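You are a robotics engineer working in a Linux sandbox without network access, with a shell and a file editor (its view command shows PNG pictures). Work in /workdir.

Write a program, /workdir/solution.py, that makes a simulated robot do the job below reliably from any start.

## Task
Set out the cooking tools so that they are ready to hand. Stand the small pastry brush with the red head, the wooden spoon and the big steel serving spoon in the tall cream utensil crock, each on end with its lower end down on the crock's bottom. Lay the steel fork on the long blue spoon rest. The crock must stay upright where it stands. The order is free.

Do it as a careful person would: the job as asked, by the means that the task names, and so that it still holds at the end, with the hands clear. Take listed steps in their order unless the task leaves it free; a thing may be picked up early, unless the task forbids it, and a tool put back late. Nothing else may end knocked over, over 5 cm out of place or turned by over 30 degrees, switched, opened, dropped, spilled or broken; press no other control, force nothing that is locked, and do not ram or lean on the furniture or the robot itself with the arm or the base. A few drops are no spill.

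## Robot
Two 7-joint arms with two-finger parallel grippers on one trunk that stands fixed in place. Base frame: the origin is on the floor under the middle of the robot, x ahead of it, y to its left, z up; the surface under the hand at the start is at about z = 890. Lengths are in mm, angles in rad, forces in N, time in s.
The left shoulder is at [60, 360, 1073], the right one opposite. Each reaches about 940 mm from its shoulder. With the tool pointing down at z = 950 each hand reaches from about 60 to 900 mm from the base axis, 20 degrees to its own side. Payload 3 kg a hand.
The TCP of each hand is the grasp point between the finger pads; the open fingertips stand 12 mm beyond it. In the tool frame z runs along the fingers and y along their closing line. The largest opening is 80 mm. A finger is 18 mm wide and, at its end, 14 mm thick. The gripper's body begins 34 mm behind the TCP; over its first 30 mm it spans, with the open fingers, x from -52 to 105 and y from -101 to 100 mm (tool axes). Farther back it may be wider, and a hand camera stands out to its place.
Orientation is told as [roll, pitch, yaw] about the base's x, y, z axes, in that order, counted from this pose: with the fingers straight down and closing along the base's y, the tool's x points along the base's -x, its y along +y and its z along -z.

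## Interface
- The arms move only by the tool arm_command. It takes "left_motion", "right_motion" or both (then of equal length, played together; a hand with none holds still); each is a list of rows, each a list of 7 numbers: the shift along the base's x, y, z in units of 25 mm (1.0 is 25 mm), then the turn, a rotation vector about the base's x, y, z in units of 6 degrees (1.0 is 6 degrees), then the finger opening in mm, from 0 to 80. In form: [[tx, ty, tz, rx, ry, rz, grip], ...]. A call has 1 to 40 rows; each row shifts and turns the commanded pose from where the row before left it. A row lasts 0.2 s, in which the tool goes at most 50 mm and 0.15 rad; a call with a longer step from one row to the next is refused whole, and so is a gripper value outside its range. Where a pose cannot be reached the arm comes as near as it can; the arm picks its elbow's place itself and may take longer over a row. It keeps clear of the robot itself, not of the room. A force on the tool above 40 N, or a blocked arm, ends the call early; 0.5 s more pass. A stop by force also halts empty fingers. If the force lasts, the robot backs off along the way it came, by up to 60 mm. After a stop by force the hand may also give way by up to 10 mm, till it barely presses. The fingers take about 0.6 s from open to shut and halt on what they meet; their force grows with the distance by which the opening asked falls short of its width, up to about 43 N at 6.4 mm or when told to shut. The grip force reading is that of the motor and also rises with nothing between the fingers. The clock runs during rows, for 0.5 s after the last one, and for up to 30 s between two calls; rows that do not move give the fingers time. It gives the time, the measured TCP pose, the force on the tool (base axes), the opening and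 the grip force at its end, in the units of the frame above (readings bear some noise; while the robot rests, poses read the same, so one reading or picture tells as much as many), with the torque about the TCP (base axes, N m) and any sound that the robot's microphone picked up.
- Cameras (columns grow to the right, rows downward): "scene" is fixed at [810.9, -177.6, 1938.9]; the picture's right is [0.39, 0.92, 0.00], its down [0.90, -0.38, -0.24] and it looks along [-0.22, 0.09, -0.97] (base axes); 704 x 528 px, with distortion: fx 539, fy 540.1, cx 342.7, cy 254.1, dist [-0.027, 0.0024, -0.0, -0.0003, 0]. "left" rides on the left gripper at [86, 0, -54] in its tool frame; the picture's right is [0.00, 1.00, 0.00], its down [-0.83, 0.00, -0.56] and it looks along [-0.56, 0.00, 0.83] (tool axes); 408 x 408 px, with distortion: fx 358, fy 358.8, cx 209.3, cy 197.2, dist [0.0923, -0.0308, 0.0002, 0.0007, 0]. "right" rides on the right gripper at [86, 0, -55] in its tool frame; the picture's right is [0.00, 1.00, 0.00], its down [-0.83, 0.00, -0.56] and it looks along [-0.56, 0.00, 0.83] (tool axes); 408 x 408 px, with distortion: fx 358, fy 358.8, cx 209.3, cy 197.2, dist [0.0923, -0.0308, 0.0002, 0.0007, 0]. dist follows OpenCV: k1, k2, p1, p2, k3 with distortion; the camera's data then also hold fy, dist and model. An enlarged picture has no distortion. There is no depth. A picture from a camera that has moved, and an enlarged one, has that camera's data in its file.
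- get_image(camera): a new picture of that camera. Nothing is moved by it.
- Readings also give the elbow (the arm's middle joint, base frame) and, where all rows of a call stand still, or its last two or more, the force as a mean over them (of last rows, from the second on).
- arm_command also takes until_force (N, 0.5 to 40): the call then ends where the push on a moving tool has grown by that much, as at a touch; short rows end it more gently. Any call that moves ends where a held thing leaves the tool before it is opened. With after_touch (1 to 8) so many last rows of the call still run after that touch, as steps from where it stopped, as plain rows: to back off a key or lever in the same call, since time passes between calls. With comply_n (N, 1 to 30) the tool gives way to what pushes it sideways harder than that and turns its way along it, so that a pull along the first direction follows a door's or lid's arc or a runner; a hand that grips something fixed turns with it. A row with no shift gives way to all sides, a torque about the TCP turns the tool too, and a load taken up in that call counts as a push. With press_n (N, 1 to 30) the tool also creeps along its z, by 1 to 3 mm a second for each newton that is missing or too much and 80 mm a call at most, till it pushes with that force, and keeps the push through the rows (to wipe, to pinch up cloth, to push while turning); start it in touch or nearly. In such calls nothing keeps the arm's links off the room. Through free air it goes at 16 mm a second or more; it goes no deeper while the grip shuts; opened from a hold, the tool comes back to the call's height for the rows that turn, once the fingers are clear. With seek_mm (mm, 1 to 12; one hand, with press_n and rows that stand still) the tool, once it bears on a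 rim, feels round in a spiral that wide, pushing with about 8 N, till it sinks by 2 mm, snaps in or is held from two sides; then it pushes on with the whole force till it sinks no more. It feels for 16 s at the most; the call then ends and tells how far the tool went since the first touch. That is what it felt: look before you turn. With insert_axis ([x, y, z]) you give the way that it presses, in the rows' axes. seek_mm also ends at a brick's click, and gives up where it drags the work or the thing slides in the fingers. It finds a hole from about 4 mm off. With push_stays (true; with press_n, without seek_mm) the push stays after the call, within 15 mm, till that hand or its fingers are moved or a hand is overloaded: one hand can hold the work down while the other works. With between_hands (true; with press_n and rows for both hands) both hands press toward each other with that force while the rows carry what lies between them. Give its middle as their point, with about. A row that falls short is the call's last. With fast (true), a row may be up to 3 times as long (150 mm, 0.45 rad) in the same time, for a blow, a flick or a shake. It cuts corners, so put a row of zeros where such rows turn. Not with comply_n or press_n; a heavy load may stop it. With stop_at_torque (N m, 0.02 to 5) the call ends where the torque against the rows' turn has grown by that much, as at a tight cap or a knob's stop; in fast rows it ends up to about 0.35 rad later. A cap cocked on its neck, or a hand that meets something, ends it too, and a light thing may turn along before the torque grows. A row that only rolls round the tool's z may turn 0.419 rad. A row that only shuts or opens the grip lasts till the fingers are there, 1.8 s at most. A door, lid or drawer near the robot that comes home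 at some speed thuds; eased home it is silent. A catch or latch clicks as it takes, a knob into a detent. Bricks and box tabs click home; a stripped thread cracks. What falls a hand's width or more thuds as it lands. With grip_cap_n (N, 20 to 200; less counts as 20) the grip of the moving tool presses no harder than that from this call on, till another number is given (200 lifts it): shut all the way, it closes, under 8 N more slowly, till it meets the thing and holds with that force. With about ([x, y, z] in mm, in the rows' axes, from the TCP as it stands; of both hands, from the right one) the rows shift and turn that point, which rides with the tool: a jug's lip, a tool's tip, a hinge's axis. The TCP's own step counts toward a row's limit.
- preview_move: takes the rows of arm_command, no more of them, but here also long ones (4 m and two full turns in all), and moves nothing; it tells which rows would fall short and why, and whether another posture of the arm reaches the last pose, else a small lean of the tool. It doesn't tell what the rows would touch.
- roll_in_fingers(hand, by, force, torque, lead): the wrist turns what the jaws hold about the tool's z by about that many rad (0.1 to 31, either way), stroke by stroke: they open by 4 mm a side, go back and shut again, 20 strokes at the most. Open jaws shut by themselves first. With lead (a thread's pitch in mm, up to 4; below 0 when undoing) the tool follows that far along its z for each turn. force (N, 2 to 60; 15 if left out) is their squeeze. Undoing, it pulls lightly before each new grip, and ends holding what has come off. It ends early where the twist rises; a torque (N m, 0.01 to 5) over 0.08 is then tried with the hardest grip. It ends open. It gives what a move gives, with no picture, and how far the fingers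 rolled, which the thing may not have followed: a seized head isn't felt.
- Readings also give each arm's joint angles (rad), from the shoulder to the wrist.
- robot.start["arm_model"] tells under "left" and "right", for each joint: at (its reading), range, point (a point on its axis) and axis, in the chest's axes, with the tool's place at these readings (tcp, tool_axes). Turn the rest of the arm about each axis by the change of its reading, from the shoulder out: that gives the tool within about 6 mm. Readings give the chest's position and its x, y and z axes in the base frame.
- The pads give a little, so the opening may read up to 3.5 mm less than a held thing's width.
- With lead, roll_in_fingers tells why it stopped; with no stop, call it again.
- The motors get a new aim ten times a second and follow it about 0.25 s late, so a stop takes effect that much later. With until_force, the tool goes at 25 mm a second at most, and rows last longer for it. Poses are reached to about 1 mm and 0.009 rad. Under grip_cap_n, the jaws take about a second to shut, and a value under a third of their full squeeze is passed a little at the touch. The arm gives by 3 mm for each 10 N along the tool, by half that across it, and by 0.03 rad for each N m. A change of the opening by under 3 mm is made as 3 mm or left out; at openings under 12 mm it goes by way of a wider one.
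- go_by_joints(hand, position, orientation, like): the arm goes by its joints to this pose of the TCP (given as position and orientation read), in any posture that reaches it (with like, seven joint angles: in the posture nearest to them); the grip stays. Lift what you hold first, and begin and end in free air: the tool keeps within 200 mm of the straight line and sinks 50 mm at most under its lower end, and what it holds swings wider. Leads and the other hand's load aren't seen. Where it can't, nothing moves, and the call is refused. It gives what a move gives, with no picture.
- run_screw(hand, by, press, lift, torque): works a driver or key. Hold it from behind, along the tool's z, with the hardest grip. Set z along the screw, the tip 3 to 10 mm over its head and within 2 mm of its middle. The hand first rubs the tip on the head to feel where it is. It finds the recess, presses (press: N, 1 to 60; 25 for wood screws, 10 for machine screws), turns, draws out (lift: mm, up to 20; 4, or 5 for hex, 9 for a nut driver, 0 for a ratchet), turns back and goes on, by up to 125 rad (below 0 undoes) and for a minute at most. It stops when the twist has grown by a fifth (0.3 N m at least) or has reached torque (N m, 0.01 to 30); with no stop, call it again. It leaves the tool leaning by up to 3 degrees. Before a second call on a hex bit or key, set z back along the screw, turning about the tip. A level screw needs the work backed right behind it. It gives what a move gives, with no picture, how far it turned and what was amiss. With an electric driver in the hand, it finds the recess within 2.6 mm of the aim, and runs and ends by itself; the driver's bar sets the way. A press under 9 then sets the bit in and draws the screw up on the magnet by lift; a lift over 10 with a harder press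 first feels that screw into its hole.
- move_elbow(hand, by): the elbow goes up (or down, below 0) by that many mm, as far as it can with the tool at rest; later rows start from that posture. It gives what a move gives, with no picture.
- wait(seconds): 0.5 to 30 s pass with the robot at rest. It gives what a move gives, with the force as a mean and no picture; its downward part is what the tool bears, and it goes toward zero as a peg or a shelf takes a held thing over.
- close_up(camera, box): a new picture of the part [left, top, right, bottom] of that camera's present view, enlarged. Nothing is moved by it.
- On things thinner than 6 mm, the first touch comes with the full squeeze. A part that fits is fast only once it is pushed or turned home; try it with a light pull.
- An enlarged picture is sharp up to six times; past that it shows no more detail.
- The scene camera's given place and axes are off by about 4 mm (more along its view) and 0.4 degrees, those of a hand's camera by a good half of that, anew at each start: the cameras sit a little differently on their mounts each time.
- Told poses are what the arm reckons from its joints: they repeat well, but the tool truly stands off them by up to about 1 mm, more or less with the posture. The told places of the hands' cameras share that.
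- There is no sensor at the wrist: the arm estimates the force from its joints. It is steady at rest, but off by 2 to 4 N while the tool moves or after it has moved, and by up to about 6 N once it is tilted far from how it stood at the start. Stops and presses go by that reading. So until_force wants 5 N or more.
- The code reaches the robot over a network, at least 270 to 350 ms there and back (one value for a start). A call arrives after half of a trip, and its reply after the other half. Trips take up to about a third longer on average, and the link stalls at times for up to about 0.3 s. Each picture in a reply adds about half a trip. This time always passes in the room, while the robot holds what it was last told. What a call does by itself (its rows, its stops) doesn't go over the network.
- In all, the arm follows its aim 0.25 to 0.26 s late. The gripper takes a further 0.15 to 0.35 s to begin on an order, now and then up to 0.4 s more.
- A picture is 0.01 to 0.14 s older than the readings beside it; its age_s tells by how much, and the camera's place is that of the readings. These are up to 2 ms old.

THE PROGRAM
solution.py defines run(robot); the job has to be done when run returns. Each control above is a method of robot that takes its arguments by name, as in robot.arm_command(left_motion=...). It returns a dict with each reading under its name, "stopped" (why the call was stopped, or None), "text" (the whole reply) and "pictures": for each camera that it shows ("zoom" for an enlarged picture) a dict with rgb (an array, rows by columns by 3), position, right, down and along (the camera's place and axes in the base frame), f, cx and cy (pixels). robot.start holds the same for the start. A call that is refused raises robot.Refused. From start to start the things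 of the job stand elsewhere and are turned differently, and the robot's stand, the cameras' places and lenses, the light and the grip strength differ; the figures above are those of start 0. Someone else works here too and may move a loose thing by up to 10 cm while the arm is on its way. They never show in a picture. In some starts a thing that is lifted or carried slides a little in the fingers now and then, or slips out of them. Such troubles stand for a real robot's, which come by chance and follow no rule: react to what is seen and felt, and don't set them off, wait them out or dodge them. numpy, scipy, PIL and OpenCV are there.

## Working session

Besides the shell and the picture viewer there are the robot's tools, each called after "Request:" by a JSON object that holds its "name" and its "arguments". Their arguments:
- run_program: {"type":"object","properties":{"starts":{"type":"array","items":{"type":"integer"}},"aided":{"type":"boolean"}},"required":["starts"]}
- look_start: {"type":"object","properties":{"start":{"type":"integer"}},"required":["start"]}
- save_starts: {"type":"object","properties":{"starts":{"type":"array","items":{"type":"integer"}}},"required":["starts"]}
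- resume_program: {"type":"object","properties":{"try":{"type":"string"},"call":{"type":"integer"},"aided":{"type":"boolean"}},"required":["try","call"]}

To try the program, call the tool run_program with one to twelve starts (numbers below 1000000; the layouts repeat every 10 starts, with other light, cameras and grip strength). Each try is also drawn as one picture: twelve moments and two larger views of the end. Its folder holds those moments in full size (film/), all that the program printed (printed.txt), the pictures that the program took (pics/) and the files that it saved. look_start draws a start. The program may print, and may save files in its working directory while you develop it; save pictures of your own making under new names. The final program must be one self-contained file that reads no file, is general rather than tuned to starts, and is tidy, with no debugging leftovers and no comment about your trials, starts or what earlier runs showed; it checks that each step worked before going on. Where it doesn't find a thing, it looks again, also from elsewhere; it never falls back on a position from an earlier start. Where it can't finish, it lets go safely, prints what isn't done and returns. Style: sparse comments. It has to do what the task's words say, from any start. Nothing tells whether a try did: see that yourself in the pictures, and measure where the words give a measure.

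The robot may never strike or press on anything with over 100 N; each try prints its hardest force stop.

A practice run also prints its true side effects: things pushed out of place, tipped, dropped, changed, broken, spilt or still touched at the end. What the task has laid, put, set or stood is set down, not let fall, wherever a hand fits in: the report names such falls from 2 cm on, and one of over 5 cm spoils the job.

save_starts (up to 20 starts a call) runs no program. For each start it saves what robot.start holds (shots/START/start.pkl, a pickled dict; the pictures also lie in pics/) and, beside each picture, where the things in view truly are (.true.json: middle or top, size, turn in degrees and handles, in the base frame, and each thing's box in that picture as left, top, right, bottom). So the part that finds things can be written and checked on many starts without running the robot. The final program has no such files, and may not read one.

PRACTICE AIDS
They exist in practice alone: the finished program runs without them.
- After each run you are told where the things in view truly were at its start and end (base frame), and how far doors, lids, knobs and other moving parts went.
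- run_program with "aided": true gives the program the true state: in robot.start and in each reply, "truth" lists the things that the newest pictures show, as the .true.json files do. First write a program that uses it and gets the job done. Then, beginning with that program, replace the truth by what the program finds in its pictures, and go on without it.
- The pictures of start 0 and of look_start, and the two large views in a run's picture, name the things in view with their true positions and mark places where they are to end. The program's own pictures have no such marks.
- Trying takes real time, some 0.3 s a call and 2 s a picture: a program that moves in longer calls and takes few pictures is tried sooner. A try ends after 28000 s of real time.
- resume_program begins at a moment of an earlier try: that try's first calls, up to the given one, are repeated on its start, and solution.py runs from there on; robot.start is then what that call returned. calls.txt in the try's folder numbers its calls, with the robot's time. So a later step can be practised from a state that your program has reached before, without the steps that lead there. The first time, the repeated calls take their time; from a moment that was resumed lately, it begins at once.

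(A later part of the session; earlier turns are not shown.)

```bash
cd /workdir && sed -n 1,520p solution.py
```

```text
"""Stand three cooking tools in the utensil crock and lay the fork on the spoon rest."""
from itertools import product
from types import SimpleNamespace

import cv2
import numpy as np
from scipy.spatial.transform import Rotation as Rot

COUNTER = 890.
CROCK_HEIGHT, CROCK_FLOOR, CROCK_OUTER, CROCK_INNER = 162., 10., 62.5, 55.
UP = np.array([0., 0., 1.])
DOWNWARD = np.diag([-1., 1., -1.])
BRUSH, WOODEN, SERVING, FORK = 'pastry brush', 'wooden spoon', 'serving spoon', 'fork'
REST, CROCK = 'spoon rest', 'crock'

# Outlines: distance from the handle's end, half width, height of the edge when lying (mm).
OUTLINES = {
    BRUSH: [(0, 1.5, 7), (2, 5.5, 7), (6, 8.6, 7), (12, 8.9, 7), (60, 7.9, 6), (90, 8.1, 6), (110, 9, 6),
            (149, 12.8, 6), (150.5, 17.3, 6), (153.5, 18.5, 6), (207.5, 17.7, 5), (208.5, 1, 5)],
    WOODEN: [(0, 1.4, 6), (1.5, 4.6, 6), (6, 6.4, 6), (120, 5.9, 6), (160, 5.5, 6.5), (188, 5.5, 7), (195.5, 6, 8), (200, 11, 9),
             (208, 17, 10), (220, 21.8, 11), (232, 23.7, 12), (242, 24, 12), (254, 22.5, 12),
             (266.5, 17.8, 12), (275, 11.5, 13), (279, 5.4, 13)],
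    SERVING: [(0, 1.4, 3), (2, 5.6, 3), (7, 8.8, 3), (30, 8.5, 3), (60, 7.6, 5), (100, 5.95, 11), (140, 4.5, 17),
              (160, 3.95, 19), (173, 3.8, 20), (184, 4.8, 19.5), (189, 6.5, 19), (193, 15, 18.5), (202, 22.5, 18), (212, 27.2, 18),
              (227, 29, 18), (242, 26, 18.5), (255, 20.3, 19), (264, 13.3, 19), (269, 5, 19)],
    FORK: [(0, 1, 1.5), (2, 4.1, 1.5), (6, 5.4, 1.5), (40, 4.7, 3), (70, 3.9, 6.5), (100, 2.3, 10), (112, 2.3, 10.5),
           (120, 4.6, 10), (128, 8, 8), (136, 10.7, 5), (148, 12.4, 2), (160, 12.2, 1), (172, 11.7, 5),
           (184, 11.1, 12), (196, 10.7, 21)],
    REST: [(0, 4.4, 18), (2.5, 11.5, 18), (10, 19.3, 18), (21.5, 23.2, 18.5), (88.5, 23.8, 18), (100, 31.4, 16.5),
           (114.5, 38.4, 16), (130, 42.5, 15), (145, 44, 15), (160.5, 41.9, 15.5), (175.5, 35.6, 17.5),
           (187, 25.5, 19), (196, 9.3, 19)],
}
# Other ways to lie after a fall: the roll in degrees, and how far that lifts the two ends.
ROLLS = {BRUSH: [(90, 8.5, 20)], SERVING: [(180, 21.5, 21.5)], FORK: [(180, 3, 22.5), (101, 5.4, 14.7), (-101, 5.4, 14.7)]}
HALF_THICKNESS = {BRUSH: ((0, 208), (5, 5)), WOODEN: ((0, 279), (5.6, 5.6)), SERVING: ((0, 185, 225, 269), (1.5, 1.5, 7, 2)),
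                  FORK: ((0, 196), (1.3, 1))}
COLOURS = {BRUSH: [(20, 145, 'wood'), (156, 204, 'red')], WOODEN: [(8, 270, 'wood')],
           SERVING: [(8, 260, 'plain')], FORK: [(8, 190, 'plain')], REST: [(10, 185, 'blue')]}


def turn(axis, degrees):
    return Rot.from_rotvec(np.radians(degrees) * np.asarray(axis, float)).as_matrix()


def unit(v):
    return v / np.linalg.norm(v, axis=-1, keepdims=True)


def level(degrees):
    return np.array([np.cos(np.radians(degrees)), np.sin(np.radians(degrees)), 0.])


def heading(v):
    return float(np.degrees(np.arctan2(v[1], v[0])))


def wrap(degrees):
    return (degrees + 180) % 360 - 180


def frame(first, second):
    first = unit(first)
    second = unit(second - first * (second @ first))
    return np.stack([first, second, np.cross(first, second)], 1)


def grid(*axes):
    return np.array(list(product(*axes)), float)


class Shape:
    """Edge and colour samples of a thing in its own frame: x toward the head, z up, origin mid-length."""

    def __init__(self, name, roll=0, *lift):
        self.name, self.table = name, np.array(OUTLINES[name], float)
        self.length, self.lift = self.table[-1, 0], lift or (0, 0)
        self.cos, self.sin = level(roll)[:2]
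        self.on_edge = abs(self.sin) > .5
        knots = self.table[:, 0]
        lines = [self.surface(knots, k) for k in (1, -1)]
        if self.on_edge:
            lines = [line + np.outer(k * self.half_width(knots), [0, 1, 0]) for line in lines for k in (1, -1)]
        elif name == FORK:
            lines += [self.surface(knots[-5:], k) for k in (-.78, -.4, -.18, .18, .4, .78)]
        zigzag = np.outer([1, 1, -1, -1] * 3, [0, 14 * (name == REST), 0])
        self.patches = [(colour, self.spine(np.linspace(a, b, 12)) + zigzag) for a, b, colour in COLOURS[name]]
        beyond = [lines[k][i] + [d, 0, 0] for i, d in ((2, -18), (2, -30), (-1, 12), (-1, 24)) for k in (0, 1)]
        beside = [self.spine(s) + [0, k * (self.half_width(s) + 10), 0] for s in (30, 60, 100) for k in (-1, 1)]
        self.blanks = np.array(beyond + beside)
        points, tangents, weights = [], [], []
        for i, line in enumerate(lines):
            run = np.r_[0, np.cumsum(np.linalg.norm(np.diff(line, axis=0), axis=1))]
            at = np.arange(0, run[-1], 2.5)
            even = np.stack([np.interp(at, run, c) for c in line.T], 1)
            points.append((even[1:] + even[:-1]) / 2)
            tangents.append(unit(np.diff(even, axis=0)))
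            weights.append(np.full(len(at) - 1, 1. if i < 2 or self.on_edge else .4))
        self.points, self.tangents, self.weights = map(np.concatenate, (points, tangents, weights))
        self.slanted = np.abs(self.tangents[:, 1]) > .3

    def surface(self, s, across):
        """Points at s from the handle's end, across going from -1 at one edge to 1 at the other."""
        y, z = across * np.interp(s, self.table[:, 0], self.table[:, 1]), np.interp(s, self.table[:, 0], self.table[:, 2])
        return np.stack([s - self.length / 2, y * self.cos - (z - 8) * self.sin,
                         y * self.sin + z * self.cos + np.interp(s, (0, self.length), self.lift)], -1)

    def spine(self, s):
        return self.surface(s, 0)

    def half_width(self, s):
        return np.interp(s, *HALF_THICKNESS[self.name]) if self.on_edge else np.interp(s, self.table[:, 0], self.table[:, 1])


def crock_shape(eye=None):
    """The crock's rim, and its wall's silhouette as seen from eye (told from the middle of its base)."""
    ring = np.array([level(a) for a in np.arange(0, 360, 2.5)])
    bead, around = ring * (CROCK_OUTER - 2.8) + UP * (CROCK_HEIGHT - 3), np.cross(UP, ring)
    out = ring if eye is None else unit(np.cross(around, eye - bead))
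    parts = [(bead + 2.7 * out, around, np.ones(len(ring))), (bead - 2.7 * out, around, np.ones(len(ring)))]
    if eye is not None:
        near = ((eye - bead) * ring).sum(1) > 20
        parts[0][2][near], parts[1][2][~near] = .3, .3
        parts.append((ring[near] * 59.6, around[near], np.full(near.sum(), .6)))
        spread = np.degrees(np.arccos(min(1, 60.3 / np.hypot(*eye[:2]))))
        for k in (-1, 1) if spread > 20 else ():
            wall = level(heading(eye) + k * spread) * 60.3 + np.outer(np.arange(15, 140, 5), UP)
            parts.append((wall, np.tile(UP, (len(wall), 1)), np.full(len(wall), .6)))
    points, tangents, weights = map(np.concatenate, zip(*parts))
    return SimpleNamespace(name=CROCK, points=points, tangents=tangents, weights=weights, blanks=np.zeros((0, 3)),
                           patches=[('pale', bead[::8] + UP * 2)])


SHAPES = {CROCK: crock_shape(), **{name: Shape(name) for name in (REST, BRUSH, WOODEN, SERVING, FORK)}}


def project(camera, points):
    d = np.asarray(points, float) - camera['position']
    depth = np.maximum(d @ camera['along'], 1.)
    x, y = d @ camera['right'] / depth, d @ camera['down'] / depth
    if camera.get('dist') is not None:
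        k1, k2, p1, p2, k3 = camera['dist']
        r = np.minimum(x * x + y * y, 1.5)
        gain = 1 + r * (k1 + r * (k2 + r * k3))
        x, y = x * gain + 2 * p1 * x * y + p2 * (r + 2 * x * x), y * gain + p1 * (r + 2 * y * y) + 2 * p2 * x * y
    return np.stack([camera['cx'] + camera['f'] * x, camera['cy'] + camera.get('fy', camera['f']) * y], -1)


def sample(image, uv, mode=cv2.INTER_LINEAR):
    flat = uv.reshape(-1, 2).astype(np.float32)
    grid = np.pad(flat, ((0, -len(flat) % 1024), (0, 0))).reshape(-1, 1024, 2)
    out = cv2.remap(image, grid, None, mode).reshape(len(grid) * 1024, -1)[:len(flat)]
    return out.reshape(uv.shape[:-1] + image.shape[2:])


def log_channels(rgb):
    log = np.log(cv2.GaussianBlur(rgb.astype(np.float32), (0, 0), .6) + 12)
    return log.mean(2), log[..., 0] - log[..., 2], log[..., 0] - log[..., 1]


def mirror_column(picture):
    """The column about which the fingers at the picture's bottom are symmetric."""
    light = cv2.GaussianBlur(log_channels(picture['rgb'])[0], (0, 0), .8)[-88:]
    gx, gy = cv2.Sobel(light, -1, 1, 0), cv2.Sobel(light, -1, 0, 1)
    edge = (gx + 1j * gy) ** 2 / (gx * gx + gy * gy + .15)
    k, doubled = np.arange(1, 120), 2 * int(picture['cx']) + np.arange(-50, 51)
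    return doubled[np.argmax([(edge[:, c // 2 + k] * edge[:, c - c // 2 - k]).real.mean() for c in doubled])] / 2


def pivot_in_hand(picture, p, R, grasp):
    """By how many degrees the held thing has swung between the pads, from how wide its handle looks."""
    shape, rows = grasp.shape, np.arange(4, 300, 4.)
    slopes = [cv2.Sobel(cv2.GaussianBlur(c, (1, 0), 0, sigmaY=4), -1, 1, 0) for c in log_channels(picture['rgb'])]
    strength = (slopes[0] ** 2 + 2.25 * (slopes[1] ** 2 + slopes[2] ** 2)) ** .25
    strength /= np.percentile(strength[:300, 140:280], 90) + 1e-6
    s = grasp.s + np.sign(grasp.end - grasp.s) * np.arange(0, abs(grasp.end - grasp.s), 3.)
    sides = shape.spine(s) - grasp.point + np.array([np.outer(k * shape.half_width(s), [0, 1, 0]) for k in (-1, 1)])
    holds = grid(range(-30, 31, 2), range(-9, 10, 3), (-3, 0, 3))
    moved = (sides + (holds[:, 1:2] * [1, 0, 0] + holds[:, 2:] * UP)[:, None, None]) @ turn([0, -1, 0], holds[:, :1])[:, None]
    uv = project(picture, p + (moved + grasp.point - grasp.p) @ grasp.R @ R.T)
    half = np.array([np.interp(-rows, -side[..., 1].mean(0), np.ptp(side[..., 0], axis=0) / 2) for side in uv])
    doubt = ((holds / [120, 40, 30]) ** 2).sum(1)

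    def scores(lines, which):
        middle = (lines[:, :1] + lines[:, 1:] * (rows / 150 - 1))[:, None]
        total = 0
        for k, (beyond, weight) in product((-1, 1), ((0, .5), (3, -.3))):
            u = middle + k * (half[which] + beyond)
            total = total + weight * sample(strength, np.stack(np.broadcast_arrays(u, rows), -1)).mean(-1)
        return total - doubt[which]
    lines = grid(picture['cx'] + np.arange(-22, 23), range(-10, 11))
    line = lines[scores(lines, ~holds[:, 1:].any(1)).max(1).argmax()]
    return holds[scores(line + grid(*[np.linspace(-1, 1, 5)] * 2), slice(None)).max(0).argmax(), 0]


class View:
    """A picture as edge directions and colour classes."""

    def __init__(self, camera, rgb, seen):
        self.camera = camera
        self.seen = cv2.erode(seen.astype(np.float32), np.ones((5, 5)), borderValue=0)
        channels = log_channels(rgb)
        self.tone = cv2.GaussianBlur(np.dstack(channels), (0, 0), 1.5)
        self.edges = self.edge_field(*channels, seen)
        self.colours = self.colour_classes(*channels, seen)

    def edge_field(self, light, warm, rosy, seen):
        xx = yy = xy = 0
        for channel in (light, 1.5 * cv2.GaussianBlur(warm, (0, 0), .8), 1.5 * cv2.GaussianBlur(rosy, (0, 0), .8)):
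            gx, gy = cv2.Scharr(channel, -1, 1, 0), cv2.Scharr(channel, -1, 0, 1)
            xx, yy, xy = xx + gx * gx, yy + gy * gy, xy + gx * gy
        tensor = cv2.GaussianBlur(np.dstack([yy - xx, -2 * xy, xx + yy]), (0, 0), .7)
        grain = np.median(tensor[..., 2][seen]) if seen.any() else 1.
        return tensor[..., :2] / (tensor[..., 2:] + 1.5 * grain + 1e-6) * self.seen[..., None]

    def colour_classes(self, light, warm, rosy, seen):
        light, warm, rosy = (cv2.GaussianBlur(c, (0, 0), 1.2) for c in (light, warm, rosy))
        grey = seen & (np.abs(warm - .15) < .3)
        if grey.any():
            light, warm, rosy = (c - np.median(c[grey]) for c in (light, warm, rosy))

        def above(value, limit, soft=.08):
            return np.clip((value - limit) / soft + .5, 0, 1)
        classes = dict(wood=above(warm, .3) * above(warm - 1.6 * rosy, .05), blue=above(-warm, .6),
                       red=above(rosy, .35) * above(rosy - .75 * warm, 0), pale=above(light, .05, .3) * above(.35, abs(warm)))
        classes['plain'] = above(.25, warm) * above(.2, rosy) * (1 - classes['blue'])
        return {name: (value * self.seen).astype(np.float32) for name, value in classes.items()}

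    def agreement(self, uv, direction):
        edge, t = sample(self.edges, uv), unit(direction)
        return edge[..., 0] * (t[..., 0] ** 2 - t[..., 1] ** 2) + edge[..., 1] * 2 * t[..., 0] * t[..., 1]

    def standing(self, name, end, crock, ahead, side):
        """The best fit of a tool that stands on the crock's bottom and leans on its rim toward ahead."""
        shape, aside = SHAPES[name], np.cross(UP, ahead)
        s = np.abs(end - np.linspace(.38, .99, 30) * shape.length)
        own = frame(shape.spine(abs(end - 170)) - shape.spine(end), UP)
        spine = (shape.spine(s) - shape.spine(end)) @ own

        def poses(fits):
            back, foot_side, rim_side, roll = fits.T[..., None]
            foot = crock + UP * CROCK_FLOOR + back * ahead + foot_side * aside
            rim = crock + UP * CROCK_HEIGHT + np.sqrt(np.maximum(CROCK_INNER ** 2 - rim_side ** 2, 0)) * ahead + rim_side * aside
            axis = unit(rim - foot)
            face = unit(np.cross(aside, axis))
            face = face * np.cos(roll) + np.cross(axis, face) * np.sin(roll)
            return foot, np.stack([axis, face, np.cross(axis, face)], 2)

        def scores(fits):
            foot, R = poses(fits)
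            middle = foot[:, None] + spine @ R.transpose(0, 2, 1)
            across = unit(np.cross(R[..., 0], foot - self.camera['position']))
            flat = (across * R[..., 2]).sum(1, keepdims=True) ** 2
            half = np.sqrt(flat * shape.half_width(s) ** 2 + (1 - flat) * np.interp(s, *HALF_THICKNESS[name]) ** 2)
            uv = project(self.camera, np.stack([middle + k * half[..., None] * across[:, None] for k in (-1, 1)], 1))
            agree = self.agreement(uv, np.gradient(uv, axis=2))
            colour = sum(sample(self.colours[c], uv.mean(1)) * (s > a - 8) * (s < b + 8) for a, b, c in COLOURS[name])
            return ((agree.min(1) * .7 + agree.max(1) * .3) * np.minimum(1, .2 + colour)).mean(1)
        fits = grid((-45, -30, -15), side * .6 + np.arange(-28, 29, 4), side + np.arange(-30, 31, 2), np.radians(range(-90, 91, 30)))
        for step in (1, .5):
            fits = fits[np.argsort(-scores(fits))[:12]]
            fits = (fits[:, None] + grid(*[(-1, 0, 1)] * 4) * [5, 2, 1, .26] * step).reshape(-1, 4)
        score = scores(fits)
        foot, R = (v[score.argmax()] for v in poses(fits))
        return SimpleNamespace(score=score.max(), p=foot - R @ own.T @ shape.spine(end), R=R @ own.T)


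class TopView(View):
    """Pictures from one viewpoint, redrawn as from straight above, for finding what lies or stands on the counter."""
    BINS, SCALE = 16, .8

    def __init__(self, pictures, low, high, height):
        eye = np.asarray(pictures[0]['position'], float)
        camera = dict(position=eye, right=np.array([0., 1, 0]), down=np.array([1., 0, 0]), along=-UP,
                      f=(eye[2] - height) / self.SCALE, cx=(eye[1] - low[1]) / self.SCALE, cy=(eye[0] - low[0]) / self.SCALE)
        x, y = np.mgrid[low[0]:high[0]:self.SCALE, low[1]:high[1]:self.SCALE]
        ground = np.stack([x, y, np.full_like(x, height)], -1)
        rgb, seen = np.zeros(x.shape + (3,), np.uint8), np.zeros(x.shape, bool)
        for picture in pictures:
            uv = project(picture, ground).astype(np.float32)
            free = picture.get('free', np.ones(picture['rgb'].shape[:2], np.uint8))
            inside = cv2.remap(cv2.erode(free, np.ones((3, 3)), borderValue=0), uv, None, cv2.INTER_NEAREST) > 0
            rgb[inside] = cv2.remap(picture['rgb'], uv, None, cv2.INTER_CUBIC)[inside]
            seen |= inside
        super().__init__(camera, rgb, seen)
        self.responses = None

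    def evidence(self, points, tangents, p, R):
        """Edge agreement and visibility of each outline sample, for poses p (n, 3) and R (n, 3, 3)."""
        points = p[:, None] + points @ R.transpose(0, 2, 1)
        uv = project(self.camera, points)
        return self.agreement(uv, project(self.camera, points + tangents @ R.transpose(0, 2, 1)) - uv), sample(self.seen, uv)

    def colour_match(self, shape, p, R):
        matches = []
        for colour, points in shape.patches:
            uv = project(self.camera, p + points @ R.T)
            matches.append((sample(self.colours[colour], uv).sum() + .5) / (sample(self.seen, uv).sum() + 1))
        return min(matches)

    def step_across(self, shape, p, R):
        """How much the ground differs from one side of a thin shape to the other, as at the edge of something else."""
        s = np.linspace(5, shape.length - 5, 40)
        left, right = (sample(self.tone, project(self.camera, p + (shape.spine(s) + np.outer(k * (shape.half_width(s) + 5), [0, 1, 0])) @ R.T))
                       for k in (-1, 1))
        return np.abs((left - right).reshape(4, 10, 3).mean(1)).mean(0) @ [1, 1.5, 1.5]

    def line_responses(self):
        if self.responses is None:
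            small = cv2.resize(self.edges, None, fx=self.SCALE / 1.25, fy=self.SCALE / 1.25, interpolation=cv2.INTER_AREA)
            v, u = np.mgrid[-7:8, -7:8]
            self.responses = []
            for a in np.arange(self.BINS) * np.pi / self.BINS:
                along, across = u * np.cos(a) + v * np.sin(a), v * np.cos(a) - u * np.sin(a)
                kernel = np.exp(-.5 * (along / 3.5) ** 2 - .5 * (across / .55) ** 2)
                line = cv2.filter2D(small @ np.float32([np.cos(2 * a), np.sin(2 * a)]), -1, kernel / kernel.sum())
                self.responses.append(cv2.dilate(line, cv2.getStructuringElement(cv2.MORPH_ELLIPSE, (5, 5))))
        return self.responses

    def candidates(self, shape, base, low, high, count=16, step=3.):
        """The likeliest (x, y, yaw) of a thing that lies at height base, its middle between low and high."""
        pad = 60
        x, y = np.mgrid[low[0] - pad * step:high[0] + pad * step:step, low[1] - pad * step:high[1] + pad * step:step]
        rows, columns = x.shape[0] - 2 * pad, x.shape[1] - 2 * pad
        grids, layers = {}, {}

        def shifted(kind, point):
            z = 6 * round(point[2] / 6)
            if z not in grids:
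                grids[z] = project(self.camera, np.stack([x, y, np.full_like(x, base + z)], -1)).astype(np.float32)
            if (kind, z) not in layers:
                image, zoom = (self.colours[kind], 1) if kind in self.colours else (self.line_responses()[kind], self.SCALE / 1.25)
                layers[kind, z] = cv2.remap(image, (grids[z] + .5) * zoom - .5, None, cv2.INTER_LINEAR)
            i, j = pad + round(point[0] / step), pad + round(point[1] / step)
            return layers[kind, z][i:i + rows, j:j + columns]
        strong = np.flatnonzero(shape.weights == 1)[::3]
        found = []
        for yaw in [0] if shape.name == CROCK else range(0, 360, 3):
            R = turn(UP, yaw)
            score = np.zeros((rows, columns), np.float32)
            for point, t in zip(shape.points[strong] @ R.T, shape.tangents[strong] @ R.T):
                score += shifted(round(np.arctan2(t[0], t[1]) / np.pi * self.BINS) % self.BINS, point)
            score /= len(strong)
            for point in shape.blanks @ R.T:
                score -= shifted(round((90 - yaw) / 180 * self.BINS) % self.BINS, point) * (.5 / len(shape.blanks))
            for colour, points in shape.patches:
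                score += sum(shifted(colour, point) for point in points[::2] @ R.T) * (.6 / len(points) / len(shape.patches))
            for _ in range(count if shape.name == CROCK else 5):
                i, j = np.unravel_index(score.argmax(), score.shape)
                found.append((float(score[i, j]), low[0] + i * step, low[1] + j * step, yaw))
                score[max(i - 7, 0):i + 8, max(j - 7, 0):j + 8] = -9
        kept = []
        for _, *pose in sorted(found, reverse=True):
            if all(np.hypot(pose[0] - k[0], pose[1] - k[1]) > 18 or abs(wrap(pose[2] - k[2])) > 10 for k in kept):
                kept.append(pose)
                if len(kept) == count:
                    break
        return kept

    def refine(self, shape, p, yaw):
        stages = (8, 4, 3, 4), (2, .8, .6, 2), (.6, .3, .2, 1)
        if shape.name == CROCK:
            shape, stages = crock_shape(self.camera['position'] - p), ((18, 18, 0, 12), (1.2, 1.2, 0, 3))
        weights = shape.weights / shape.weights.sum()
        for along, across, angle, n in stages:
            k = np.arange(-n, n + 1) / n
            moves = grid(k * along, k * across, np.unique(k * angle))
            ps, yaws = p + moves[:, :1] * level(yaw) + moves[:, 1:2] * level(yaw + 90), yaw + moves[:, 2]
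            agree, seen = self.evidence(shape.points, shape.tangents, ps, turn(UP, yaws[:, None]))
            i = (agree @ weights).argmax()
            p, yaw = ps[i], float(yaws[i])
        R, share = turn(UP, yaw), seen[i] @ weights
        fit = agree[i] @ weights / max(share, .25)
        score = fit * min(1, share / .7)
        if shape.name != CROCK:
            straight = self.evidence(shape.points, shape.tangents * [1, 0, 0] + [1e-6, 0, 0], p[None], R[None])[0][0]
            score += .5 * np.clip((agree[i] - straight) @ shape.slanted / max(1, shape.slanted.sum()), -.4, .3) - .15
            if shape.on_edge:
                score -= .5 * max(0, self.step_across(shape, p, R) - .3)
        score *= min(1, .2 + self.colour_match(shape, p, R))
        return SimpleNamespace(shape=shape, p=p, yaw=wrap(yaw), fit=fit, score=score)

    def find(self, shape, base, low, high):
        return [self.refine(shape, np.array([x, y, base]), yaw) for x, y, yaw in self.candidates(shape, base, low, high)]

class Chain:
    """Kinematics of one arm, for many postures at once."""
    def __init__(self, model, start):
        origin, axes = np.array(start['chest position']), np.array(start['chest axes'])
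        self.at = np.array(model['at'])
        self.low, self.high = np.array(model['range']).T
        self.points = origin + np.array(model['point']) @ axes
        self.axes = np.array(model['axis']) @ axes
        self.axes /= np.linalg.norm(self.axes, axis=1, keepdims=True)
        self.tcp = origin + np.array(model['tcp']) @ axes
        self.tool = Rot.from_matrix((np.array(model['tool_axes']) @ axes).T).as_matrix()
        self.cross = [np.cross(np.eye(3), a) for a in self.axes]

    def forward(self, q):
        q = np.atleast_2d(q)
        R, t = np.tile(np.eye(3), (len(q), 1, 1)), np.zeros((len(q), 3))
        points, axes = [], []
        for i, K in enumerate(self.cross):
            points.append(R @ self.points[i] + t)
            axes.append(R @ self.axes[i])
            a = (q[:, i] - self.at[i])[:, None, None]
            R = R @ (np.eye(3) + np.sin(a) * K + (1 - np.cos(a)) * (K @ K))
            t = points[-1] - R @ self.points[i]
        return R @ self.tcp + t, R @ self.tool, np.stack(points, 1), np.stack(axes, 1)

    def seed(self, p, R):
        q = np.tile([0, .3, 0, 1.7, 0, 1.1, 0], (len(p), 1))
        d = p - 200 * R[:, :, 2] - self.points[0]
        q[:, 0] = np.arctan2(d[:, 1], d[:, 0]) * self.axes[0, 2]
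        _, Rq, _, axes = self.forward(q)
        w = Rot.from_matrix(Rq.transpose(0, 2, 1) @ R).as_quat()
        twist = 2 * np.arctan2(w[:, 2], w[:, 3]) * np.sum(axes[:, 6] * Rq[:, :, 2], 1)
        middle = (self.low[6] + self.high[6]) / 2
        q[:, 6] = (twist - middle + np.pi) % (2 * np.pi) - np.pi + middle
        return q

    def solve(self, p, R, q=None, steps=60, margin=.12):
        p, R = np.reshape(p, (-1, 3)), np.reshape(R, (-1, 3, 3))
        q = self.seed(p, R) if q is None else np.array(np.broadcast_to(q, (len(p), 7)))
        low, high = self.low + margin, self.high - margin
        low[3] = max(low[3], .62)
        q = np.clip(q, low, high)
        for i in range(steps + 1):
            pq, Rq, points, axes = self.forward(q)
            e = np.hstack([(p - pq) / 300, Rot.from_matrix(R @ Rq.transpose(0, 2, 1)).as_rotvec()])
            if i == steps:
                return q, np.linalg.norm(e, axis=1) < .004
            J = np.concatenate([np.cross(axes, pq[:, None] - points) / 300, axes], 2).transpose(0, 2, 1)
            pull = np.clip(low + .4 - q, 0, None) - np.clip(q - high + .4, 0, None)
            pull[:, 2] -= .15 * q[:, 2]
            pull *= .3 * (i < steps - 10)
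            free = np.ones_like(q)
            for _ in range(2):
                Jf = J * free[:, None]
                rest = e - (Jf @ pull[..., None])[..., 0]
                dq = (Jf.transpose(0, 2, 1) @ np.linalg.solve(Jf @ Jf.transpose(0, 2, 1) + .002 * np.eye(6), rest[..., None]))[..., 0] + pull * free
                free = free * ~(((q <= low) & (dq < 0)) | ((q >= high) & (dq > 0)))
            dq *= np.minimum(1, .3 / (np.abs(dq).max(1, keepdims=True) + 1e-9))
            q = np.clip(q + dq, low, high)


# The hand as spheres (x, y, z, radius) in the tool frame.
HAND = np.array(
    [(k * x, y, z, 0) for z, x in ((-35, 17), (-60, 22), (-85, 26), (-104, 28)) for k in (-1, 1)
     for y in np.linspace(-101, 101, 13)]
    + [(x, y, z, 0) for x in (-52, -30) for y in (-18, 0, 18) for z in (-45, -83)]
    + [(x, y, z, 0) for x, z in ((75, -62), (85, -55), (94, -49), (110, -70), (90, -84), (52, -77)) for y in (-13, 13)]
    + [(0, 0, z, 52) for z in (-145, -185, -225)] + [(0, y, -125, 28) for y in (-65, 65)], float)
CAMERA_AT, CAMERA_ALONG, FINGER_DISTANCE = np.array([86., 0, -54]), np.array([-.56, 0, .83]), 90.


class Setback(Exception):
    """A step did not work out; the thing is looked for and tried again."""


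def fingers(opening):
    return np.array([(i * x, k * (opening / 2 + y), z, 0) for i in (-1, 1) for k in (-1, 1)
                     for x, y, z in ((9, 0, 12), (9, 14, 12), (9, 14, -7), (11, 27, -25))], float)


def placed(spheres, p, R):
    """Spheres of a body at poses p (n, 3) and R (n, 3, 3), as (n, spheres, 4)."""
    p, R = np.reshape(p, (-1, 3)), np.reshape(R, (-1, 3, 3))
    centres = p[:, None] + spheres[:, :3] @ R.transpose(0, 2, 1)
    return np.concatenate([centres, np.broadcast_to(spheres[:, 3:], centres.shape[:2] + (1,))], 2)


def gap(spheres, others):
    if not len(others):
        return np.full(len(spheres), 999.)
    a, b = spheres[..., :3], others[:, :3]
    squared = (a * a).sum(-1)[..., None] + (b * b).sum(-1) - 2 * a @ b.T
    return (np.sqrt(np.maximum(squared, 0)) - spheres[..., 3:] - others[:, 3]).min((1, 2))


def body(shape):
    s = np.linspace(0, shape.length, 22)
    radius = np.minimum(shape.half_width(s), 8)
    across = np.maximum(0, 1 - radius / np.interp(s, shape.table[:, 0], shape.table[:, 1]))
    return np.vstack([np.c_[shape.surface(s, k * across), radius] for k in (-1, 0, 1)])


class Arm:
    def __init__(self, robot, side, readings):
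        self.robot, self.side, self.readings = robot, side, readings
        self.sign = 1 if side == 'left' else -1
        self.chain = Chain(robot.start['arm_model'][side], robot.start)
        self.shoulder = self.chain.points[0]
        self.rest_posture = self.chain.solve(self.shoulder + [280, 290 * self.sign, 150], turn(UP, 45 * self.sign) @ DOWNWARD)[0][0]
        self.opening, self.grasp, self.origin, self.camera_shift = 80., None, None, 0.
        self.aim = self.pose()

    def pose(self):
        angles = self.readings[self.side + '_orientation']
        return np.array(self.readings[self.side + '_position']), Rot.from_euler('xyz', angles).as_matrix() @ DOWNWARD

    def joints(self):
        return np.array(self.readings[self.side + '_joint angles'])

    def width(self):
        return self.readings[self.side + '_grip_width']

    def links(self, q):
        _, _, points, axes = self.chain.forward(q)
        shoulder, elbow, wrist = points[:, 0], points[:, 3], points[:, 4]
        centres = [shoulder + (elbow - shoulder) * k for k in (0, .5, 1)] + [elbow + (wrist - elbow) * k for k in (.25, .5, .75)]
        centres += [wrist + axes[:, 5] * k for k in (-65, 0, 65)] + [points[:, 6]]
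        return np.concatenate([np.stack(centres, 1), np.full((len(points), len(centres), 1), 68.)], 2)

    def rows(self, poses, step):
        rows, (p0, R0) = [], self.aim
        for p, R in poses:
            shift, spin = p - p0, np.degrees(Rot.from_matrix(R @ R0.T).as_rotvec())
            n = int(max(1, np.ceil(np.linalg.norm(shift) / step), np.ceil(np.linalg.norm(spin) / min(7, step / 2.5))))
            rows += [[*(shift / n / 25).tolist(), *(spin / n / 6).tolist(), self.opening]] * n
            p0, R0 = p, R
```

```bash
cd /workdir && sed -n 520,860p solution.py
```

```text
            p0, R0 = p, R
        return rows

    def glide(self, *poses, step=25., touch=None):
        """Go straight through the poses; False if the hand was stopped or fell short."""
        rows = self.rows(poses, step)
        options = {'until_force': touch} if touch else {}
        for i in range(0, len(rows), 40):
            reply = self.robot.arm_command(**{self.side + '_motion': rows[i:i + 40]}, **options)
            self.readings.update(reply)
            if reply['stopped']:
                self.aim = self.pose()
                return False
        arrived = np.linalg.norm(self.pose()[0] - poses[-1][0]) < 4
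        self.aim = poses[-1] if arrived else self.pose()
        return arrived

    def shift(self, by, **options):
        return self.glide((self.aim[0] + by, self.aim[1]), **options)

    def grip(self, opening):
        self.opening = float(opening)
        self.readings.update(self.robot.arm_command(**{self.side + '_motion': [[0] * 6 + [self.opening]] * 3}))

    def swing(self, q):
        """Go to a posture by the joints, or through the same poses where the robot refuses that."""
        start = self.joints()
        poses = list(zip(*self.chain.forward(np.linspace(start, q, int(np.abs(q - start).max() / .1) + 2)[1:])[:2]))
        p, R = poses[-1]
        angles = Rot.from_matrix(R @ DOWNWARD).as_euler('xyz')
        try:
            reply = self.robot.go_by_joints(hand=self.side, position=p.tolist(), orientation=angles.tolist(), like=q.tolist())
        except self.robot.Refused:
            return self.glide(*poses)
        self.readings.update(reply)
        self.aim = self.pose() if reply['stopped'] else (p, R)
        return not reply['stopped']

    def holds(self):
        return self.grasp is not None and self.width() > 1.5

    def calibrate(self):
        """Find how far the camera truly sits to the side, from where it sees the fingers."""
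        self.grip(14)
        picture = self.picture()
        self.camera_shift += (picture['cx'] - mirror_column(picture)) * FINGER_DISTANCE / picture['f']
        self.grip(80)

    def picture(self):
        """A picture from the hand's camera, with the fingers and what they hold marked as not free."""
        picture = dict(self.robot.get_image(camera=self.side)['pictures'][self.side])
        picture['position'] = picture['position'] + np.asarray(picture['right']) * self.camera_shift
        picture['free'] = np.ones(picture['rgb'].shape[:2], np.uint8)
        p, R = self.pose()
        tips = fingers(self.width())[:, :3] * [1.15, 1, 1.1]
        parts = [tips[tips[:, 1] * k > 0] for k in (-1, 1)]
        if self.grasp:
            shape = self.grasp.shape
            s = np.linspace(0, shape.length, 22)
            sides = np.stack([shape.spine(s) + np.outer(k * (shape.half_width(s) + 1.5), [0, 1, 0]) for k in (-1, 1)], 1)
            parts += [(sides[i:i + 2].reshape(-1, 3) - self.grasp.p) @ self.grasp.R for i in range(len(s) - 1)]
        for part in parts:
            points = p + part @ R.T
            if ((points - picture['position']) @ picture['along']).min() > 15:
                cv2.fillConvexPoly(picture['free'], cv2.convexHull(project(picture, points).astype(np.int32)), 0)
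        return picture


ORDER = (FORK, BRUSH, WOODEN, SERVING)
# Where each thing is gripped: (distance from the handle's end, the end that the camera faces, cost).
GRIPS = {BRUSH: [(186, 0, 0), (18, 208, 6)], WOODEN: [(183, 0, 0)], SERVING: [(172, 0, 0)],
         FORK: [(103, 0, 0), (103, 196, .2), (88, 0, .5), (88, 196, .6), (70, 196, 2)]}
SHIFTING_GRIPS = {BRUSH: (100, 40, 186), WOODEN: (170, 110, 50), SERVING: (165, 115, 70), FORK: (100, 60)}
SLOTS = {BRUSH: 0, WOODEN: 24, SERVING: -24}
LEANS = {BRUSH: (22, 16), WOODEN: (22, 16, 11), SERVING: (22, 16, 11, 6)}
SURE = {CROCK: .42, REST: .5, BRUSH: .45, WOODEN: .6, SERVING: .55, FORK: .55}
SURE_STANDING = {BRUSH: .45, WOODEN: .45, SERVING: .3}
SURE_STANDING_ELSEWHERE = {BRUSH: .3, WOODEN: .58, SERVING: .55}
CERTAIN = .7
PIVOT_RANGE = {BRUSH: (-15, 15), WOODEN: (-13, 17), SERVING: (-7, 21)}
AREA = np.array([260., -430.]), np.array([1010., 660.])
REST_FLOOR = 11.


def grasp_of(shape, s, end, tilt, cost):
    """The tool's pose in the thing's frame: camera toward that end, fingers leaning toward it by tilt."""
    point = shape.spine(s)
    R = turn(UP, heading((shape.spine(s + 8) - shape.spine(s - 8)) * (s - end))) @ turn([0, 1, 0], tilt) @ DOWNWARD
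    lowest = 9 * abs(R[2, 0]) - 12 * R[2, 2]
    p = point - R[:, 2] * (6 if shape.name == FORK else 2.5)
    p[2] = max(p[2], lowest + (1.5 if point[2] > 4.5 else .3))
    load = body(shape)
    load[:, :3] = (load[:, :3] - p) @ R
    return SimpleNamespace(name=shape.name, shape=shape, s=s, end=end, p=p, R=R, point=point, foot=shape.spine(end), load=load,
                           lowest=lowest, width=2 * shape.half_width(s), cost=cost, key=(shape.name, s, end, tilt))


def holding(grasp, p, R):
    """The tool's pose that puts the held thing at p, R."""
    return p + R @ grasp.p, R @ grasp.R


def raised(pose, by):
    return pose[0] + UP * by, pose[1]


def spheres_of(thing):
    return placed(body(thing.shape), thing.p, turn(UP, thing.yaw))[0]


def apart(a, b):
    return np.linalg.norm((a.p - b.p)[:2])


class Room:
    """What is known to be where, and the ways and poses that keep clear of it."""

    def __init__(self, arms):
        self.arms = arms
        self.things, self.standing, self.homes, self.failures = {}, {}, {}, []

    def other(self, arm):
        return self.arms[arm is self.arms[0]]

    def lying(self, *ignored):
        return np.vstack([np.zeros((0, 4))] + [spheres_of(t) for n, t in self.things.items() if n not in (CROCK, *ignored)])

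    def contents(self):
        return np.vstack([np.zeros((0, 4)), *self.standing.values()])

    def crock_gap(self, spheres, hollow=False):
        if CROCK not in self.things:
            return np.full(len(spheres), 999.)
        d = spheres[..., :3] - self.things[CROCK].p
        r = np.hypot(d[..., 0], d[..., 1])
        sideways = np.maximum(r - CROCK_OUTER, CROCK_INNER - 2 - r) if hollow else r - CROCK_OUTER
        upward = d[..., 2] - CROCK_HEIGHT
        outside = np.hypot(np.maximum(sideways, 0), np.maximum(upward, 0)) + np.minimum(np.maximum(sideways, upward), 0)
        return (outside - spheres[..., 3]).min(1)

    def clearance(self, arm, q):
        """How far the travelling arm and its load stay from the crock, the clutter and the robot."""
        p, R = arm.chain.forward(q)[:2]
        other = self.other(arm)
        links, tool = arm.links(q), placed(np.vstack([HAND, fingers(30 if arm.grasp else 80)]), p, R)
        gaps = [(tool[..., 2] - tool[..., 3]).min(1) - COUNTER - 50]
        if arm.grasp:
            load = placed(arm.grasp.load, p, R)
            own = np.linalg.norm(load[:, :, None, :3] - links[:, None, :6, :3], axis=3).min((1, 2)) - 75
            gaps += [load[..., 2].min(1) - COUNTER - 25, own]
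            tool = np.concatenate([tool, load], 1)
        whole = np.concatenate([tool, links[:, 3:]], 1)
        parked = np.vstack([other.links(other.joints())[0], placed(HAND[::4] + [0, 0, 0, 25], *other.pose())[0]])
        from_base = np.linalg.norm(tool[..., :2] - arm.shoulder[:2], axis=2).min(1)
        gaps += [self.crock_gap(whole), gap(whole, self.contents()), gap(whole, parked),
                 1050 - whole[..., 0].max(1), from_base - 110, tool[..., 0].min(1) - 120]
        return np.min(gaps, 0)

    def low_gap(self, pose, opening, *ignored):
        """Room around a hand that comes down to this pose at the counter."""
        p, R = zip(*(raised(pose, h) for h in (0, 45, 90)))
        hand, tips = placed(HAND, p, R), placed(fingers(opening), p, R)
        both = np.concatenate([hand, tips], 1)
        return min(self.crock_gap(both).min() - 4, gap(both, self.contents()).min() - 8, gap(tips, self.lying(*ignored)).min() + 5,
                   3 * ((hand[..., 2] - hand[..., 3]).min() - COUNTER - 22), 1060 - hand[..., 0].max())

    def overhang(self, arm, q):
        """How far the load's middle is beyond the near edges of the part of the counter where things have lain."""
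        if not arm.grasp:
            return 0
        corner = np.min([thing.p for thing in (arm.origin, *self.homes.values(), *self.things.values())], 0)
        return (corner - placed(arm.grasp.load, *arm.chain.forward(q)[:2])[..., :3].mean(1))[:, :2].max()

    def route(self, arm, start, goal):
        ends = self.clearance(arm, np.array([start, goal]))

        def free(a, b, leeway):
            q = np.linspace(a, b, int(np.abs(b - a).max() / .06) + 2)
            needed = np.minimum(35, (ends - 4 + 40 * np.linalg.norm(q[:, None] - [start, goal], axis=2)).min(1))
            return self.overhang(arm, q) < leeway and (self.clearance(arm, q) >= needed).all()
        between = np.linspace(start, goal, 5)
        p, R = arm.chain.forward(between)[:2]
        detours = sorted(product((0, 70, 150, 250), (0, 70, 150, -80)), key=lambda v: v[0] + abs(v[1]))
        for leeway, (up, back) in product((12, 999), detours):
            q, ok = arm.chain.solve(p + UP * up - back * unit((p - arm.shoulder) * [1, 1, 0]), R, between, 40)
            nodes, paths = [start, *q[ok & bool(up or back)], goal], {0: []}
            for j in range(1, len(nodes)):
                i = next((i for i in paths if free(nodes[i], nodes[j], leeway)), None)
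                if i is not None:
                    paths[j] = paths[i] + [nodes[j]]
            if len(nodes) - 1 in paths:
                return paths[len(nodes) - 1]
        raise Setback(f'no free way for the {arm.side} arm')

    def viewpoints(self, arm, target, R, seed):
        """Postures from which the hand's camera sees the target, with the tool turned much like R, the best first."""
        across = np.cross(UP, unit((target - arm.shoulder) * [1, 1, 0]))
        options = []
        for lean, aside, distance in product((0, 15, 30, -15), (105, -105) if arm.grasp else (0, 65, -65), (300, 350)):
            turned = turn(across, -lean) @ R
            cost = abs(lean) / 30 + abs(aside) / 100 + abs(distance - (350 if arm.grasp else 300)) / 60
            options.append((cost + 4 * max(0, .65 + (turned @ CAMERA_ALONG)[2]),
                            target - turned @ (CAMERA_AT + CAMERA_ALONG * distance + [0, aside, 0]), turned))
        cost, p, turned = map(np.array, zip(*options))
        q, ok = arm.chain.solve(p, turned, seed)
        ok &= self.clearance(arm, q) > 15
        return q[ok][np.argsort((cost + .5 * np.linalg.norm(q - seed, axis=1))[ok])]

    def feasible(self, arm, options):
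        """Of options that each hold poses and a cost, those that the arm can go through, the best first."""
        if not options:
            return []
        q, good, postures = None, np.ones(len(options), bool), []
        for i in range(len(options[0].poses)):
            q, ok = arm.chain.solve([o.poses[i][0] for o in options], [o.poses[i][1] for o in options], q, 30 if i else 70)
            untwisted = (np.abs(q[:, [0, 2, 4]]) < [1.7, 1.4, 2.2]).all(1)
            good &= ok & untwisted & (self.crock_gap(arm.links(q)) > 10) & (gap(arm.links(q), self.contents()) > 10)
            postures.append(q)
        postures = np.stack(postures, 1)
        slack = np.minimum(postures - arm.chain.low, arm.chain.high - postures)
        strain = (np.clip(.45 - slack, 0, None).sum(2) * 4 + np.clip(1.1 - postures[..., 3], 0, None) * 3
                  + np.abs(postures[..., 2]) * .5).max(1)
        kept = [SimpleNamespace(**{**vars(o), 'cost': o.cost + s}, arm=arm, posture=q[-1])
                for o, q, s, g in zip(options, postures, strain, good) if g]
        return sorted(kept, key=lambda o: o.cost)

    def counter_options(self, grasp, places):
        """Ways to take up or lay down a thing at these places; it is held aloft a little toward the middle of the counter."""
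        options, middle = [], np.mean([thing.p for thing in self.things.values()], 0)
        for p, yaw in places:
            pose, on_rest = holding(grasp, p, turn(UP, yaw)), p[2] > COUNTER
            aloft = pose[0] + UP * 90 + np.clip(middle - p, 0, 150) * [.25, .25, 0], pose[1]
            if min(self.low_gap(aloft, 80), self.crock_gap(placed(grasp.load, *aloft))[0]) < 30:
                aloft = raised(pose, 90)
            for spare in (10,) if on_rest else (22, 11):
                room = self.low_gap(pose, grasp.width + spare, grasp.name, *[REST] * int(on_rest))
                if room >= 6:
                    options.append(SimpleNamespace(grasp=grasp, goal=None, p=p, poses=[pose, aloft], opening=grasp.width + spare,
                                                   cost=grasp.cost + max(0, 18 - room) / 12 + (spare < 22)))
                    break
        return options

    def rest_options(self, grasp):
        rest, options = self.things[REST], []
        for reverse, skew, roll, along in product((0, 180), (0, -7, 7), (0, -10, 10, -20, 20), (0, -16, 16)):
            R = turn(UP, rest.yaw + reverse + skew) @ turn([1, 0, 0], roll) @ turn([0, 1, 0], -3 if reverse else 3)
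            pose = holding(grasp, rest.p + along * level(rest.yaw) + UP * (REST_FLOOR + 13) - R @ UP * 10, R)
            room = self.low_gap(pose, 20, FORK, REST)
            if room >= 6:
                cost = reverse / 60 + abs(skew) / 7 + abs(along) / 6 + abs(roll + 20 * grasp.shape.sin) / 14 + max(0, 18 - room) / 12
                options.append(SimpleNamespace(grasp=grasp, goal=REST, poses=[pose, raised(pose, 70)], cost=cost))
        return options

    def crock_options(self, grasp, arm):
        """Ways in for a tool, which is to lean away from the hand so that it settles on the far rim."""
        floor, contents = self.things[CROCK].p + UP * CROCK_FLOOR, self.contents()
        own = frame(grasp.point - grasp.foot, UP)
        hand = np.vstack([HAND, fingers(grasp.width + 14)])
        slot, options = SLOTS[grasp.name], []
        sides = (slot, slot * 1.35, slot * .5, -slot) if slot else (0, 24, -24)
        for azimuth, lean, side in product((-30, -15, 0, 15, 30), LEANS[grasp.name], sides):
            ahead, aside = level(azimuth), level(azimuth + 90)

            def pose_at(back, up, tilt):
                R = frame(UP + ahead * np.tan(np.radians(tilt)), -ahead) @ own.T
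                return holding(grasp, floor - back * ahead + side * aside + UP * up - R @ grasp.foot, R)
            back = 30 if abs(side) < 30 else 22
            poses = [pose_at(back, 0, lean), pose_at(back, 15, lean * .9), pose_at(0, 175, lean * .3)]
            swept = placed(hand, *zip(*poses))
            room, crowd = self.crock_gap(swept, hollow=True).min(), gap(swept, contents).min()
            if room >= 4 and crowd > -22:
                crossing = gap(placed(grasp.load, *zip(*poses[:2])), contents).min()
                cost = (abs(azimuth) / 30 + abs(azimuth - heading(floor - arm.shoulder)) / 60 + (22 - lean) / 12 + abs(side - slot) / 12
                        + max(0, 12 - room) / 6 + max(0, -crowd) / 15 + max(0, 4 - crossing) / 5)
                options.append(SimpleNamespace(grasp=grasp, goal=CROCK, poses=poses, ahead=ahead, side=side, lean=lean, cost=cost))
        return options

    def goal_options(self, grasp, arm):
        return self.rest_options(grasp) if grasp.name == FORK else self.crock_options(grasp, arm)

    def shift_options(self, grasp, arm):
        """Places where tools lay at the start and which are free now."""
        thing, options = self.things[grasp.name], []
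        for name, home in self.homes.items():
            places = [(home.p, yaw) for yaw in (home.yaw, home.yaw + 180) if apart(home, thing) > 40 or abs(wrap(yaw - thing.yaw)) > 90]
            if places and gap(placed(body(grasp.shape), home.p, turn(UP, home.yaw)), self.lying(grasp.name))[0] > 10:
                for option in self.counter_options(grasp, places):
                    option.cost += 2 * (name != grasp.name) + (apart(home, thing) < 40)
                    options.append(option)
        return options

    def plan(self, name, present):
        """The best pick and put that bring a thing to its goal, else to a place from which that may work."""
        thing = self.things[name]
        tilts = ((0, 0), (15, .1), (28, .3), (-12, .6), (42, 2)) if name == FORK else ((30, 0), (20, .4), (10, .9), (0, 1.5))
        direct = [grasp_of(thing.shape, s, end, tilt, a + b) for (s, end, a), (tilt, b) in product(GRIPS[name], tilts)]
        shifting = [grasp_of(thing.shape, s, end, tilt, i + abs(tilt) / 20) for (i, s), end, tilt
                    in product(enumerate(SHIFTING_GRIPS[name]), (0, thing.shape.length), (0, 25, -12))]
        for grasps, put_options in ((direct, self.goal_options), (shifting, self.shift_options)):
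            plans = []
            for arm in self.arms:
                picks = self.feasible(arm, [o for grasp in grasps for o in self.counter_options(grasp, [(thing.p, thing.yaw)])])
                puts = self.feasible(arm, [o for pick in picks for o in put_options(pick.grasp, arm)])
                for pick in picks:
                    put = next((o for o in puts if o.grasp is pick.grasp), None)
                    if put:
                        cost = pick.cost + put.cost + .15 * np.linalg.norm(pick.posture - put.posture)
                        plans.append((cost + .3 * self.failures.count((arm, pick.grasp.key)) ** 2 - (arm is present), pick, put))
            if plans:
                return min(plans, key=lambda plan: plan[0])[1:]
        raise Setback('neither hand can get at it')


class Job(Room):
    def __init__(self, robot):
        readings = dict(robot.start)
        super().__init__([Arm(robot, side, readings) for side in ('left', 'right')])
        self.robot = robot
        self.done, self.handled, self.lost, self.placings, self.unconfirmed = set(), set(), set(), {}, []
        self.scene_error = np.zeros(3)

    # Moving

    def travel(self, arm, goal):
        at = arm.joints()
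        ahead = self.route(arm, at, goal) if np.abs(goal - at).max() > .03 else []
        while ahead:
            p = arm.chain.forward(np.linspace(at, ahead[0], 11))[0]
            bulge = np.linalg.norm(p - np.linspace(p[0], p[-1], 11), axis=1).max()
            if bulge > 130 or min(p[0, 2], p[-1, 2]) - p[:, 2].min() > 30:
                ahead.insert(0, (at + ahead[0]) / 2)
                continue
            at = ahead.pop(0)
            arrived = arm.swing(at)
            self.check_hold(arm)
            if not arrived:
                raise Setback(f'the {arm.side} arm was stopped on its way')

    def park(self, *arms):
        for arm in arms:
            self.travel(arm, arm.rest_posture)
```

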